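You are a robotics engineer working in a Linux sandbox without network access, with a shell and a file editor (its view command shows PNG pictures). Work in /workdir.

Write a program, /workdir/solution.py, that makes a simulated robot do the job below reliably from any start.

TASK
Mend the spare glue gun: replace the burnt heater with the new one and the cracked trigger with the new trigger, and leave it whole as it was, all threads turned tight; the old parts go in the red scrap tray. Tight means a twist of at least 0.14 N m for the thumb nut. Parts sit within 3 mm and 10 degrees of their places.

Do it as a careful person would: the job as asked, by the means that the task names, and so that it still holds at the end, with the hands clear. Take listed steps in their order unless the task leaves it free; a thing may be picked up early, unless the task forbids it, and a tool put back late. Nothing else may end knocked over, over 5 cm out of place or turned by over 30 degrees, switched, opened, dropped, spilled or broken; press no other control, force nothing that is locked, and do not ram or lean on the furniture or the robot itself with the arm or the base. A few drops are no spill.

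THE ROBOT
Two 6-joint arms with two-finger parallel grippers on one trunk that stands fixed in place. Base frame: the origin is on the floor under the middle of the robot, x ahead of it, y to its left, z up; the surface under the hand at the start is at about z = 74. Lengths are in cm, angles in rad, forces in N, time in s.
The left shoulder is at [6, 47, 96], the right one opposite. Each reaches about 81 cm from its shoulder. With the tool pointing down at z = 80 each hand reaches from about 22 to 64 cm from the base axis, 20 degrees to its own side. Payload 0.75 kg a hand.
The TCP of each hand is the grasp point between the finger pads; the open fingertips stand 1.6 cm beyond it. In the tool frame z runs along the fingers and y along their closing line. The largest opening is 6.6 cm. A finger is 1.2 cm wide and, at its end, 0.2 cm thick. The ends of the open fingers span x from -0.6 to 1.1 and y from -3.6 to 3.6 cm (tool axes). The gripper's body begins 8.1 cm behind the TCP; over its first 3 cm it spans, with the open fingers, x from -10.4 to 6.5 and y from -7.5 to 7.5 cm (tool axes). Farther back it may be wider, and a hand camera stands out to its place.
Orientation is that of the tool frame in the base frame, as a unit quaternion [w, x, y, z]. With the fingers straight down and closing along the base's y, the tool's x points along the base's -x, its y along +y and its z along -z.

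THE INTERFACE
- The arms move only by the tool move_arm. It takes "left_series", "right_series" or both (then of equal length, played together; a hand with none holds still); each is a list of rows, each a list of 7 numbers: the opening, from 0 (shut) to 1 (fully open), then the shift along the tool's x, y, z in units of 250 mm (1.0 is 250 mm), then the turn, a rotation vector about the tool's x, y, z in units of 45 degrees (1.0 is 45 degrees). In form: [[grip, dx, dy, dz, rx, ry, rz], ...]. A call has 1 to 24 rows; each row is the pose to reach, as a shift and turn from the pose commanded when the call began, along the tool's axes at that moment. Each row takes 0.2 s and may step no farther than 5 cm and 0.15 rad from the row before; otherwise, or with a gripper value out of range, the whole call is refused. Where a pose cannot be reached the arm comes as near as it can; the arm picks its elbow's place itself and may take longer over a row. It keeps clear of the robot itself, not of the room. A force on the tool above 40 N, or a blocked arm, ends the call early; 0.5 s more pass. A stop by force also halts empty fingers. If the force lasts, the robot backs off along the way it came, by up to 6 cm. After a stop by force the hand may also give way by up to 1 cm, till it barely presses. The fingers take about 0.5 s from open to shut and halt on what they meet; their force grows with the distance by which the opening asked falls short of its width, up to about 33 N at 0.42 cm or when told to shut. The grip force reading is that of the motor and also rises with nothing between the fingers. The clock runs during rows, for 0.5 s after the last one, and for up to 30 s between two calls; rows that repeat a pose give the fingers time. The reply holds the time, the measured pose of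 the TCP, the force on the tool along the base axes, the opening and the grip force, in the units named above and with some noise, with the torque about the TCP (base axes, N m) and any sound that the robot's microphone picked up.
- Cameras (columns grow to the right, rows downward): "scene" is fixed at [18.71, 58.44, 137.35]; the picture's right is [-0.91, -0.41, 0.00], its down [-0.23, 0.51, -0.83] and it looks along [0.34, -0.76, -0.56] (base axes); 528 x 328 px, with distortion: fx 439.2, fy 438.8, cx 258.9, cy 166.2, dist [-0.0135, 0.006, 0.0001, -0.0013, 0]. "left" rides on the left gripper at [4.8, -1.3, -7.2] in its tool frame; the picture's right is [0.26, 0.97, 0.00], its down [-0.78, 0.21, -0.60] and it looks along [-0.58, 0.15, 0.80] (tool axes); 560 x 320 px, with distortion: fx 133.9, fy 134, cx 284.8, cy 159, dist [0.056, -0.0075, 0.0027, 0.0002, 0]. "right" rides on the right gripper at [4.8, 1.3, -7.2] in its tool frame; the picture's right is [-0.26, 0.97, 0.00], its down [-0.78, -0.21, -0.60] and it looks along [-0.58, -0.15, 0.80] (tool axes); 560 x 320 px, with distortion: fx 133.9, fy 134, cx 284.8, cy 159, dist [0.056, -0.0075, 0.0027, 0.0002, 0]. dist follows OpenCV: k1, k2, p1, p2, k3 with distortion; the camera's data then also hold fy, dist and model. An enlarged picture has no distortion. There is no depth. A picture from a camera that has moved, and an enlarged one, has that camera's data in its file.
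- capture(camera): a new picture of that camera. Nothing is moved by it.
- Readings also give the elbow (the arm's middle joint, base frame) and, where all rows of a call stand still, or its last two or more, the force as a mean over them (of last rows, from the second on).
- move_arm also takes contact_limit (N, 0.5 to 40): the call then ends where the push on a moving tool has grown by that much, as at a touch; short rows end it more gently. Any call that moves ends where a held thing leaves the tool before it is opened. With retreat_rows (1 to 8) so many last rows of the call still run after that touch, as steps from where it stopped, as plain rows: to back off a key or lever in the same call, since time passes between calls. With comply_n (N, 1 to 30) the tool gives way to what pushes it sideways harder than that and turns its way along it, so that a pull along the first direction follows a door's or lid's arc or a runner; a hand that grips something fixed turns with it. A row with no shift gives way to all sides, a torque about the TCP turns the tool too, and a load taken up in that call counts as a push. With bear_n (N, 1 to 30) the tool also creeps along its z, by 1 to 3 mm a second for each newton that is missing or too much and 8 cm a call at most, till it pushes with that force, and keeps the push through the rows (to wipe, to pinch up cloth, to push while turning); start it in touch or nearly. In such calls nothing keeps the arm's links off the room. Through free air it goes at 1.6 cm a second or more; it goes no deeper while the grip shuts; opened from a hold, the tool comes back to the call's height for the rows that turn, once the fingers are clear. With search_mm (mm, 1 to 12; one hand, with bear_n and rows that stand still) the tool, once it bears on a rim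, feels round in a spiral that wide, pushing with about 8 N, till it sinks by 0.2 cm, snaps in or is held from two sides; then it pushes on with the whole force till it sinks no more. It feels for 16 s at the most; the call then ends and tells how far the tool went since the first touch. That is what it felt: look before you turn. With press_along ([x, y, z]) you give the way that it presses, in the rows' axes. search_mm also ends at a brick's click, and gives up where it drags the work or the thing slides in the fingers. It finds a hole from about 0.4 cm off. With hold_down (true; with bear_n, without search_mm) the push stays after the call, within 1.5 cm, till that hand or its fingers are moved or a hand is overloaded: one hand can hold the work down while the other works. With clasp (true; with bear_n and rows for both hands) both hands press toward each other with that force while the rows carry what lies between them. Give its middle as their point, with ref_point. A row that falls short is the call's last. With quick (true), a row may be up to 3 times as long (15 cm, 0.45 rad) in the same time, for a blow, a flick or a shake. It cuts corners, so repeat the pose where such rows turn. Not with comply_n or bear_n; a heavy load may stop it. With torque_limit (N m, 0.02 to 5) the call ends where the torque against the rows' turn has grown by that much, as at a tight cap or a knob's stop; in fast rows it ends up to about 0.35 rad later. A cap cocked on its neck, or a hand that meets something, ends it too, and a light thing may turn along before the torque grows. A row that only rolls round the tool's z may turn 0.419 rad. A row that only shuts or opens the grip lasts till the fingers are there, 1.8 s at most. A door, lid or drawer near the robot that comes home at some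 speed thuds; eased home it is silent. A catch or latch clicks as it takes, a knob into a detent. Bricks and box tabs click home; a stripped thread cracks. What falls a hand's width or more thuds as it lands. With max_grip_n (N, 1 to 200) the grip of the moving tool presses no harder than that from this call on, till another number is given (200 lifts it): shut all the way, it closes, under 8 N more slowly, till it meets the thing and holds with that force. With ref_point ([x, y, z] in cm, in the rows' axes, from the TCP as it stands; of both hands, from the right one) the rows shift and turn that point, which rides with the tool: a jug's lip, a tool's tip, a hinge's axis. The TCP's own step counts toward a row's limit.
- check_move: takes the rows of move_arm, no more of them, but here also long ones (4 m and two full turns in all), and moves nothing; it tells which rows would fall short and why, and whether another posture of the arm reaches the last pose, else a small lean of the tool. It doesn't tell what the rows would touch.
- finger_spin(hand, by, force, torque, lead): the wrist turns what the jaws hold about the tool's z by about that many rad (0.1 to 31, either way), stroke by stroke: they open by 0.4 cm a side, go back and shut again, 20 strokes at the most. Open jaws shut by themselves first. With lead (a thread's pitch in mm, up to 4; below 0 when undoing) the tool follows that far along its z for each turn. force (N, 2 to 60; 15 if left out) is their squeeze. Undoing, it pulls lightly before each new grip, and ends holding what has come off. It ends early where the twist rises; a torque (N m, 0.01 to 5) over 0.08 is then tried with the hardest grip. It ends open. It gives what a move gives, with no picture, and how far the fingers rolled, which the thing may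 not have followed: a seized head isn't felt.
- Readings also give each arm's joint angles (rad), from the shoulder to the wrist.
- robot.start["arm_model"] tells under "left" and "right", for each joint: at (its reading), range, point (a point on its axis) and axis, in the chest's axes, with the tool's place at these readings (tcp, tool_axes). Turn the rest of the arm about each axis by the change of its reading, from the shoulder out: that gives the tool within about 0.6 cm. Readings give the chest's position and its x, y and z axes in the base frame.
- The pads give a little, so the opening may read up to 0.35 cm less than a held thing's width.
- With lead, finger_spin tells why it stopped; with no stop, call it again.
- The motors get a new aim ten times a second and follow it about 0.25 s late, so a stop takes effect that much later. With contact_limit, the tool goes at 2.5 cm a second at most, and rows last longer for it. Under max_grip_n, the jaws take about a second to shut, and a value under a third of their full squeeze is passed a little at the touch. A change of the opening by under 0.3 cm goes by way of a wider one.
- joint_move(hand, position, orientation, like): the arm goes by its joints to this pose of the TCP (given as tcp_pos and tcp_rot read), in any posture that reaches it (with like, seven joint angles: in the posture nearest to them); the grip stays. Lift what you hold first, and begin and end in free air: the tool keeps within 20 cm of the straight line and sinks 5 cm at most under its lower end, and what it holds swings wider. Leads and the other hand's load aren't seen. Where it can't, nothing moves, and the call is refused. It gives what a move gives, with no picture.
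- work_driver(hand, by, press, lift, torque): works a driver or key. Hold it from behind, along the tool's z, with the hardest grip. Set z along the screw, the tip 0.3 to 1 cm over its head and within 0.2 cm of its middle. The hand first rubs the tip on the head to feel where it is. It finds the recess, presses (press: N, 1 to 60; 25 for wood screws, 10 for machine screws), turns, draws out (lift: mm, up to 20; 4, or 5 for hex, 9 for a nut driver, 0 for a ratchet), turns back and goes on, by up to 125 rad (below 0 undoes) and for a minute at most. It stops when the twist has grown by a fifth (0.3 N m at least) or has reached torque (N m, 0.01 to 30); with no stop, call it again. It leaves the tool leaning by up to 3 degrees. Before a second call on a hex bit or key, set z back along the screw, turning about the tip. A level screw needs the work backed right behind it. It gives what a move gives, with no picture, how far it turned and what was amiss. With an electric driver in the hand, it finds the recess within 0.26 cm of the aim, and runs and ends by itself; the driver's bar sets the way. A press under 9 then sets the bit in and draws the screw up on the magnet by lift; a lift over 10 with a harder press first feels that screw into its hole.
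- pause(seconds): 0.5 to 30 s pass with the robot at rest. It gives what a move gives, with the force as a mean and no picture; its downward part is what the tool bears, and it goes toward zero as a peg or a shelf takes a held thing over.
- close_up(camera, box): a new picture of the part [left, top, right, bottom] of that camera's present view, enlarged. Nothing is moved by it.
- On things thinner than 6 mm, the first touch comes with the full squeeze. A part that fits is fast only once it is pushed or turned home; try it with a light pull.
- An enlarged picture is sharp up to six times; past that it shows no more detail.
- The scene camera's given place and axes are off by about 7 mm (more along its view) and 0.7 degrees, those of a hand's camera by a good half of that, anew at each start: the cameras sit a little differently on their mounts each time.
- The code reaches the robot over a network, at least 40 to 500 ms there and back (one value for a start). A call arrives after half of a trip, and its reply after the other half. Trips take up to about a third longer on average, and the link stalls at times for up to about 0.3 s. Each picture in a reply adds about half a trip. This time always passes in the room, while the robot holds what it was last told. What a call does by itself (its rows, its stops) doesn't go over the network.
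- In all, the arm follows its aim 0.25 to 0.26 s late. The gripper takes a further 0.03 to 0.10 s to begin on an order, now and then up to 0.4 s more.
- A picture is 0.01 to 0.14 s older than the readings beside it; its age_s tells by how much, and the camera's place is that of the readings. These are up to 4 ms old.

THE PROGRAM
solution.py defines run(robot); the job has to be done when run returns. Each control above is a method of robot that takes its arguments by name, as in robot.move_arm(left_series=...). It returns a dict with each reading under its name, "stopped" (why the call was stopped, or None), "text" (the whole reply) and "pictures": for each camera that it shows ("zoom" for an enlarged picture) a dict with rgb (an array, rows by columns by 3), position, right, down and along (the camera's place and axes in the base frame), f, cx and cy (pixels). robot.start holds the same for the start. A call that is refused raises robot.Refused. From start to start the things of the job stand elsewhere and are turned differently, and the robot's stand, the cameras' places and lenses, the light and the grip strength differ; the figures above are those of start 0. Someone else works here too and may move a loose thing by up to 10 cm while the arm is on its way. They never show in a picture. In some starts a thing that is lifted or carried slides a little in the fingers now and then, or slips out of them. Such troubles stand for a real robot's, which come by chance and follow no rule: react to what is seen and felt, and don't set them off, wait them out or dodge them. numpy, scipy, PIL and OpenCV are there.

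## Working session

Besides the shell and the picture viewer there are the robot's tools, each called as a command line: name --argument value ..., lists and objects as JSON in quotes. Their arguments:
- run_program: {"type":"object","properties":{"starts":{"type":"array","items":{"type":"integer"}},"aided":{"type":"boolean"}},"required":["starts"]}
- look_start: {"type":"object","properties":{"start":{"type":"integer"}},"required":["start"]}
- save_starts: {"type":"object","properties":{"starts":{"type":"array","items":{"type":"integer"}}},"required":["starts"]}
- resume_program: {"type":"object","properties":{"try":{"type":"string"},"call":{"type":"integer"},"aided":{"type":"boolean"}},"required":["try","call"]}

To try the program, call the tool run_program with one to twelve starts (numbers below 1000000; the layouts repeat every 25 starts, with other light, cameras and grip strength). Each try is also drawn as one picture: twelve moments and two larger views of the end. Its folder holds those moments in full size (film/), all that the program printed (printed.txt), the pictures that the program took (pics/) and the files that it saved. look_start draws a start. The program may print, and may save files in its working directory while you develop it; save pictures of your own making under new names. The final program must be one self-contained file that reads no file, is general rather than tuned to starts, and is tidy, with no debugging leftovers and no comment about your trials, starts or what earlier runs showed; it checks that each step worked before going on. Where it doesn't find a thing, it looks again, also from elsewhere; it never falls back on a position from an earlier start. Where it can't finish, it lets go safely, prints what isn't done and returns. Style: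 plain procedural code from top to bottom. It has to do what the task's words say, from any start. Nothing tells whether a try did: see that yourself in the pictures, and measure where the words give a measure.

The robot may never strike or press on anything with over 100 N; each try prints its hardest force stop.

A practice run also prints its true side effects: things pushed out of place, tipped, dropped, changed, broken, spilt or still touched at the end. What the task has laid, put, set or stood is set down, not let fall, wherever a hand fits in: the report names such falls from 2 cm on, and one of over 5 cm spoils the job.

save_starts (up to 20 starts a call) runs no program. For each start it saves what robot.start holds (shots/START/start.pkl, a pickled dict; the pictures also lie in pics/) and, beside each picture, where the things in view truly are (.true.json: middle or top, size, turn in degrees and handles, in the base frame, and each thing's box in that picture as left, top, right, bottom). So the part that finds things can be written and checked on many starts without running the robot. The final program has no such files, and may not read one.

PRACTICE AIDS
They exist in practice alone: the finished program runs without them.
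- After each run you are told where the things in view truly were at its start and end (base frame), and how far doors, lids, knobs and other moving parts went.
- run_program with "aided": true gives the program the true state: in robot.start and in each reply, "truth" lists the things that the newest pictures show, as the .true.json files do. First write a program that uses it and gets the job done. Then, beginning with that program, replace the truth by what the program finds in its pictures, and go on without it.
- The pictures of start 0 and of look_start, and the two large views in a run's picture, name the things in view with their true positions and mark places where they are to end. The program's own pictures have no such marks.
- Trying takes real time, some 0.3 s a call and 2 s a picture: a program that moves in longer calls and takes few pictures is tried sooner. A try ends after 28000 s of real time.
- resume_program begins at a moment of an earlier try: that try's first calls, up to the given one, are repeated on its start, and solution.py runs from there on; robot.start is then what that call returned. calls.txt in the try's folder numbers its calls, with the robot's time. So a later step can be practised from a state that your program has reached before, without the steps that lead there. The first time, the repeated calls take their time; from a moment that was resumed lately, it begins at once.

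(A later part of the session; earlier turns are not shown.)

View /workdir/view/a.png

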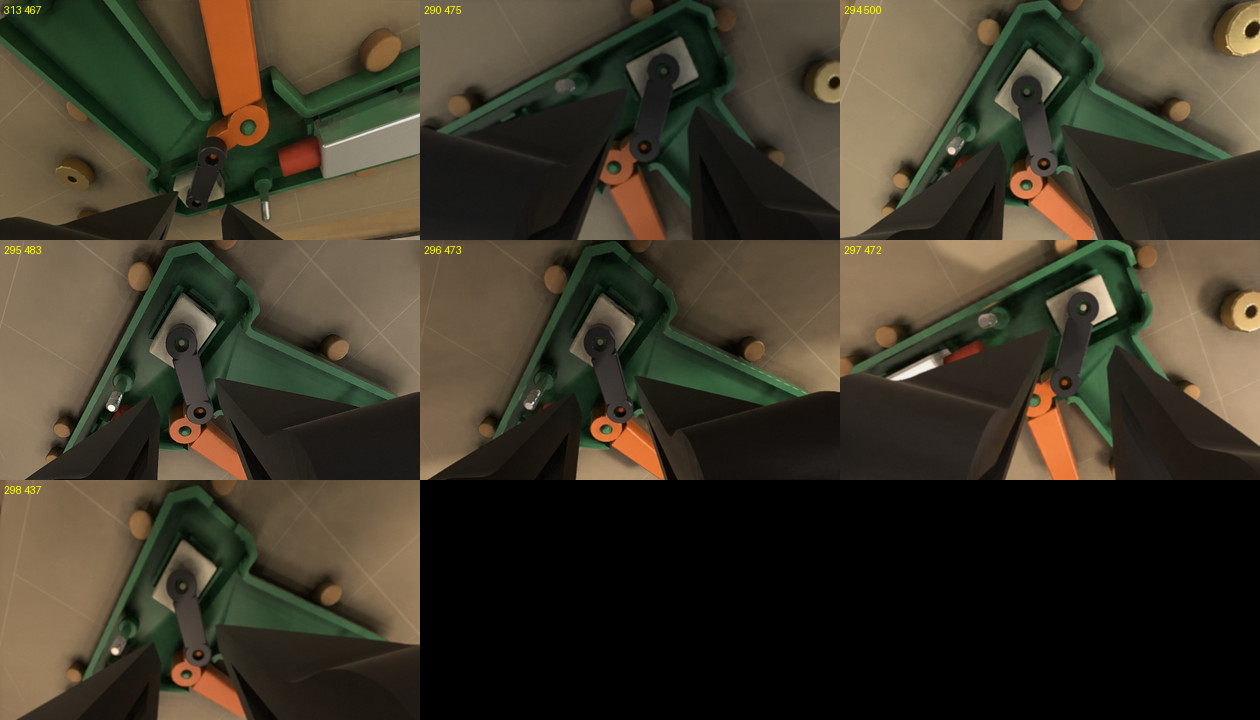

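View /workdir/runs/055_start295/film.png

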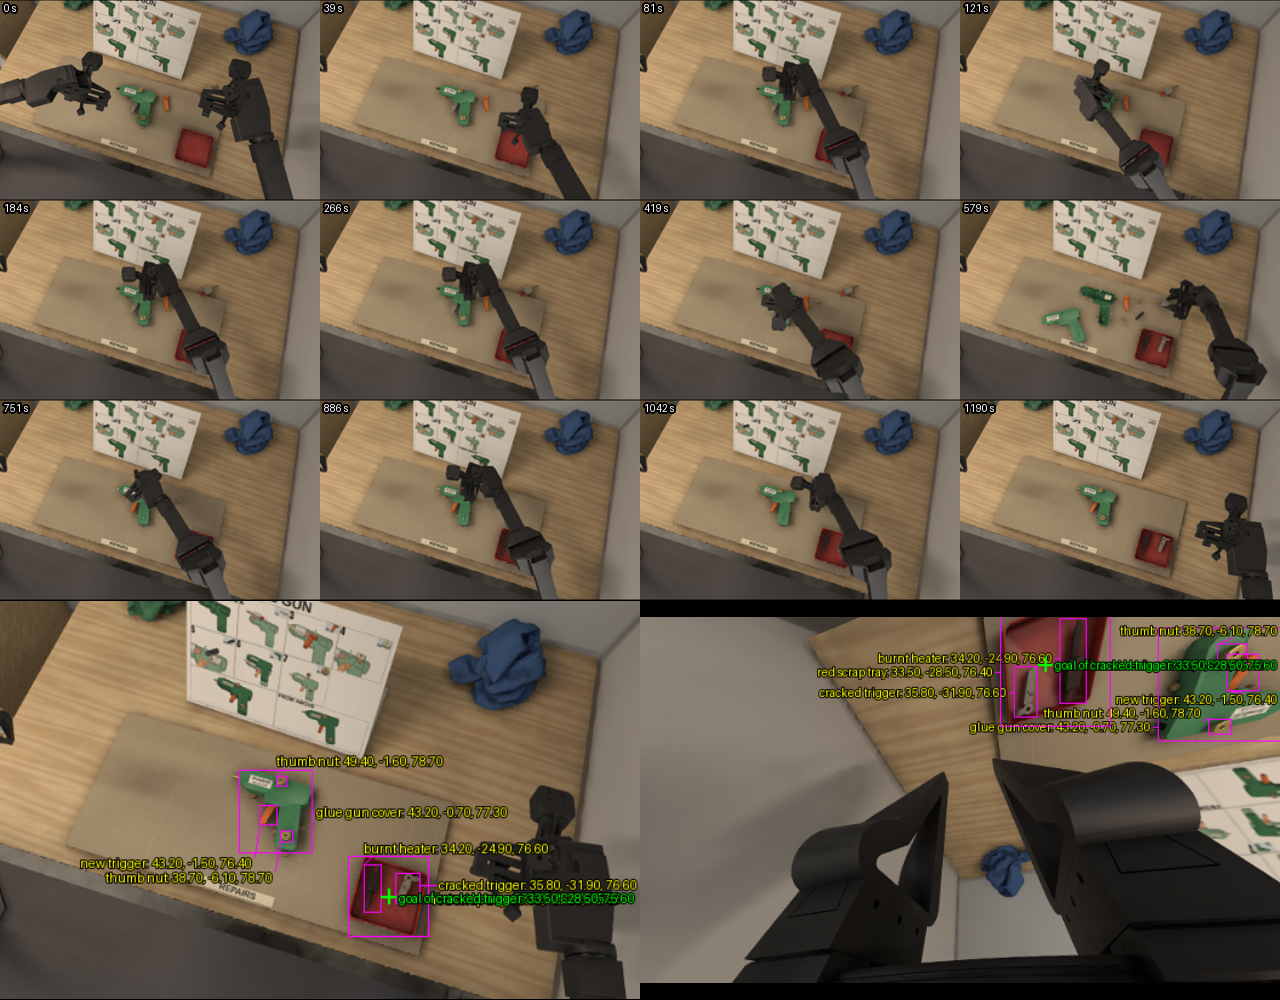

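View /workdir/runs/055_start294/film.png

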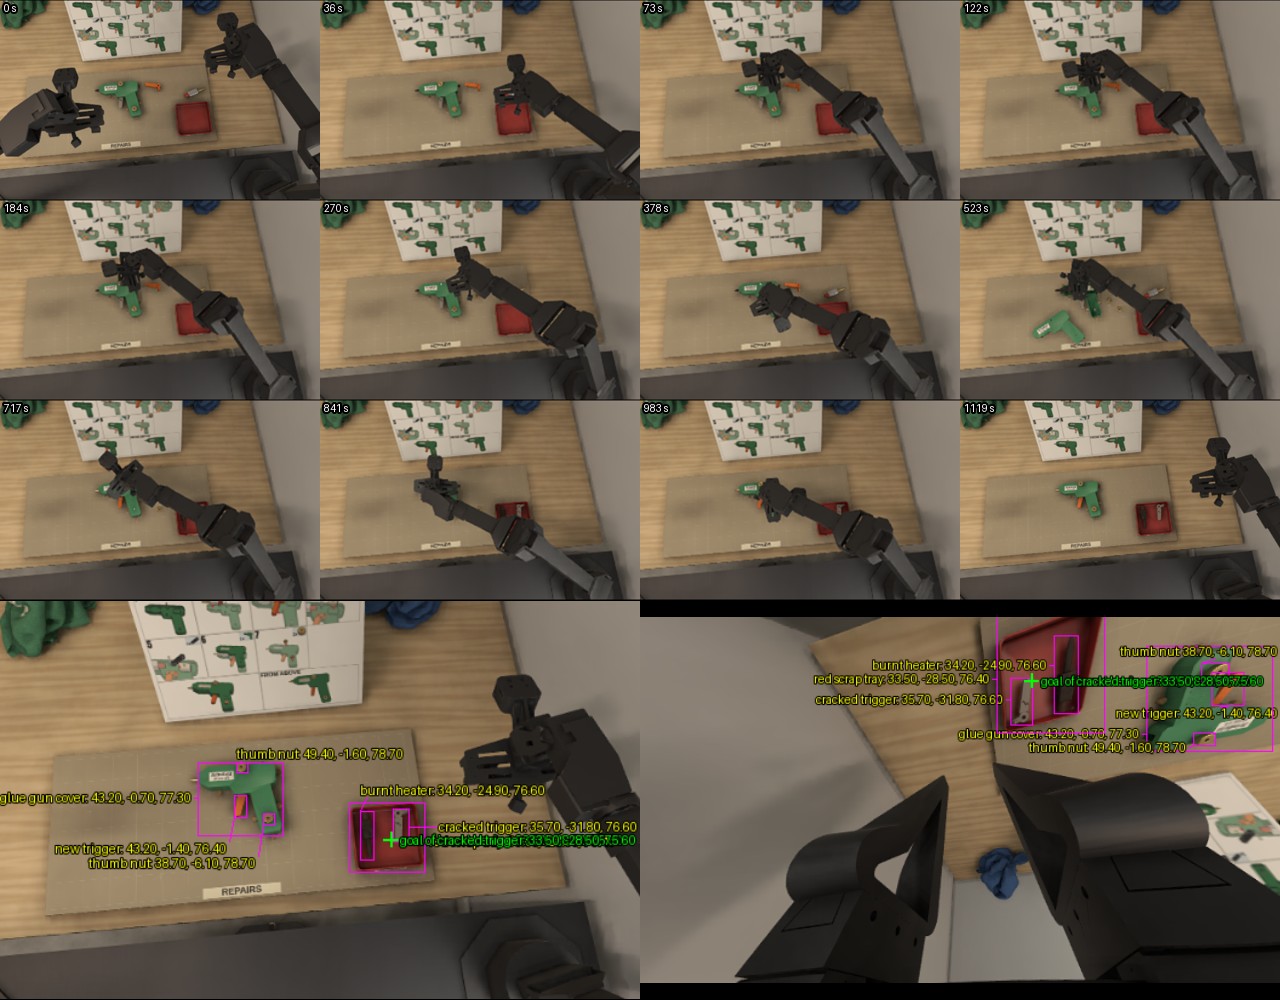

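```bash
cd /workdir && cmp solution.py sol_v5.py && echo same_as_tested && wc -l solution.py && python3 -m py_compile solution.py && echo compiles && grep -nE "open\(|pickle|truth|\.save|imwrite|np\.load" solution.py | head; grep -nE "^(import|from) " solution.py; ls -d */ | head -30
```

```text
same_as_tested
1977 solution.py
compiles
4:import cv2
5:import numpy as np
6:from scipy.optimize import least_squares
7:from scipy.spatial import cKDTree
8:from scipy.spatial.transform import Rotation
__pycache__/
pics/
runs/
shots/
src/
src_bak_0840/
src_bak_1250/
src_bak_1525/
src_bak_1755/
src_bak_v4/
start0/
tools/
view/
```

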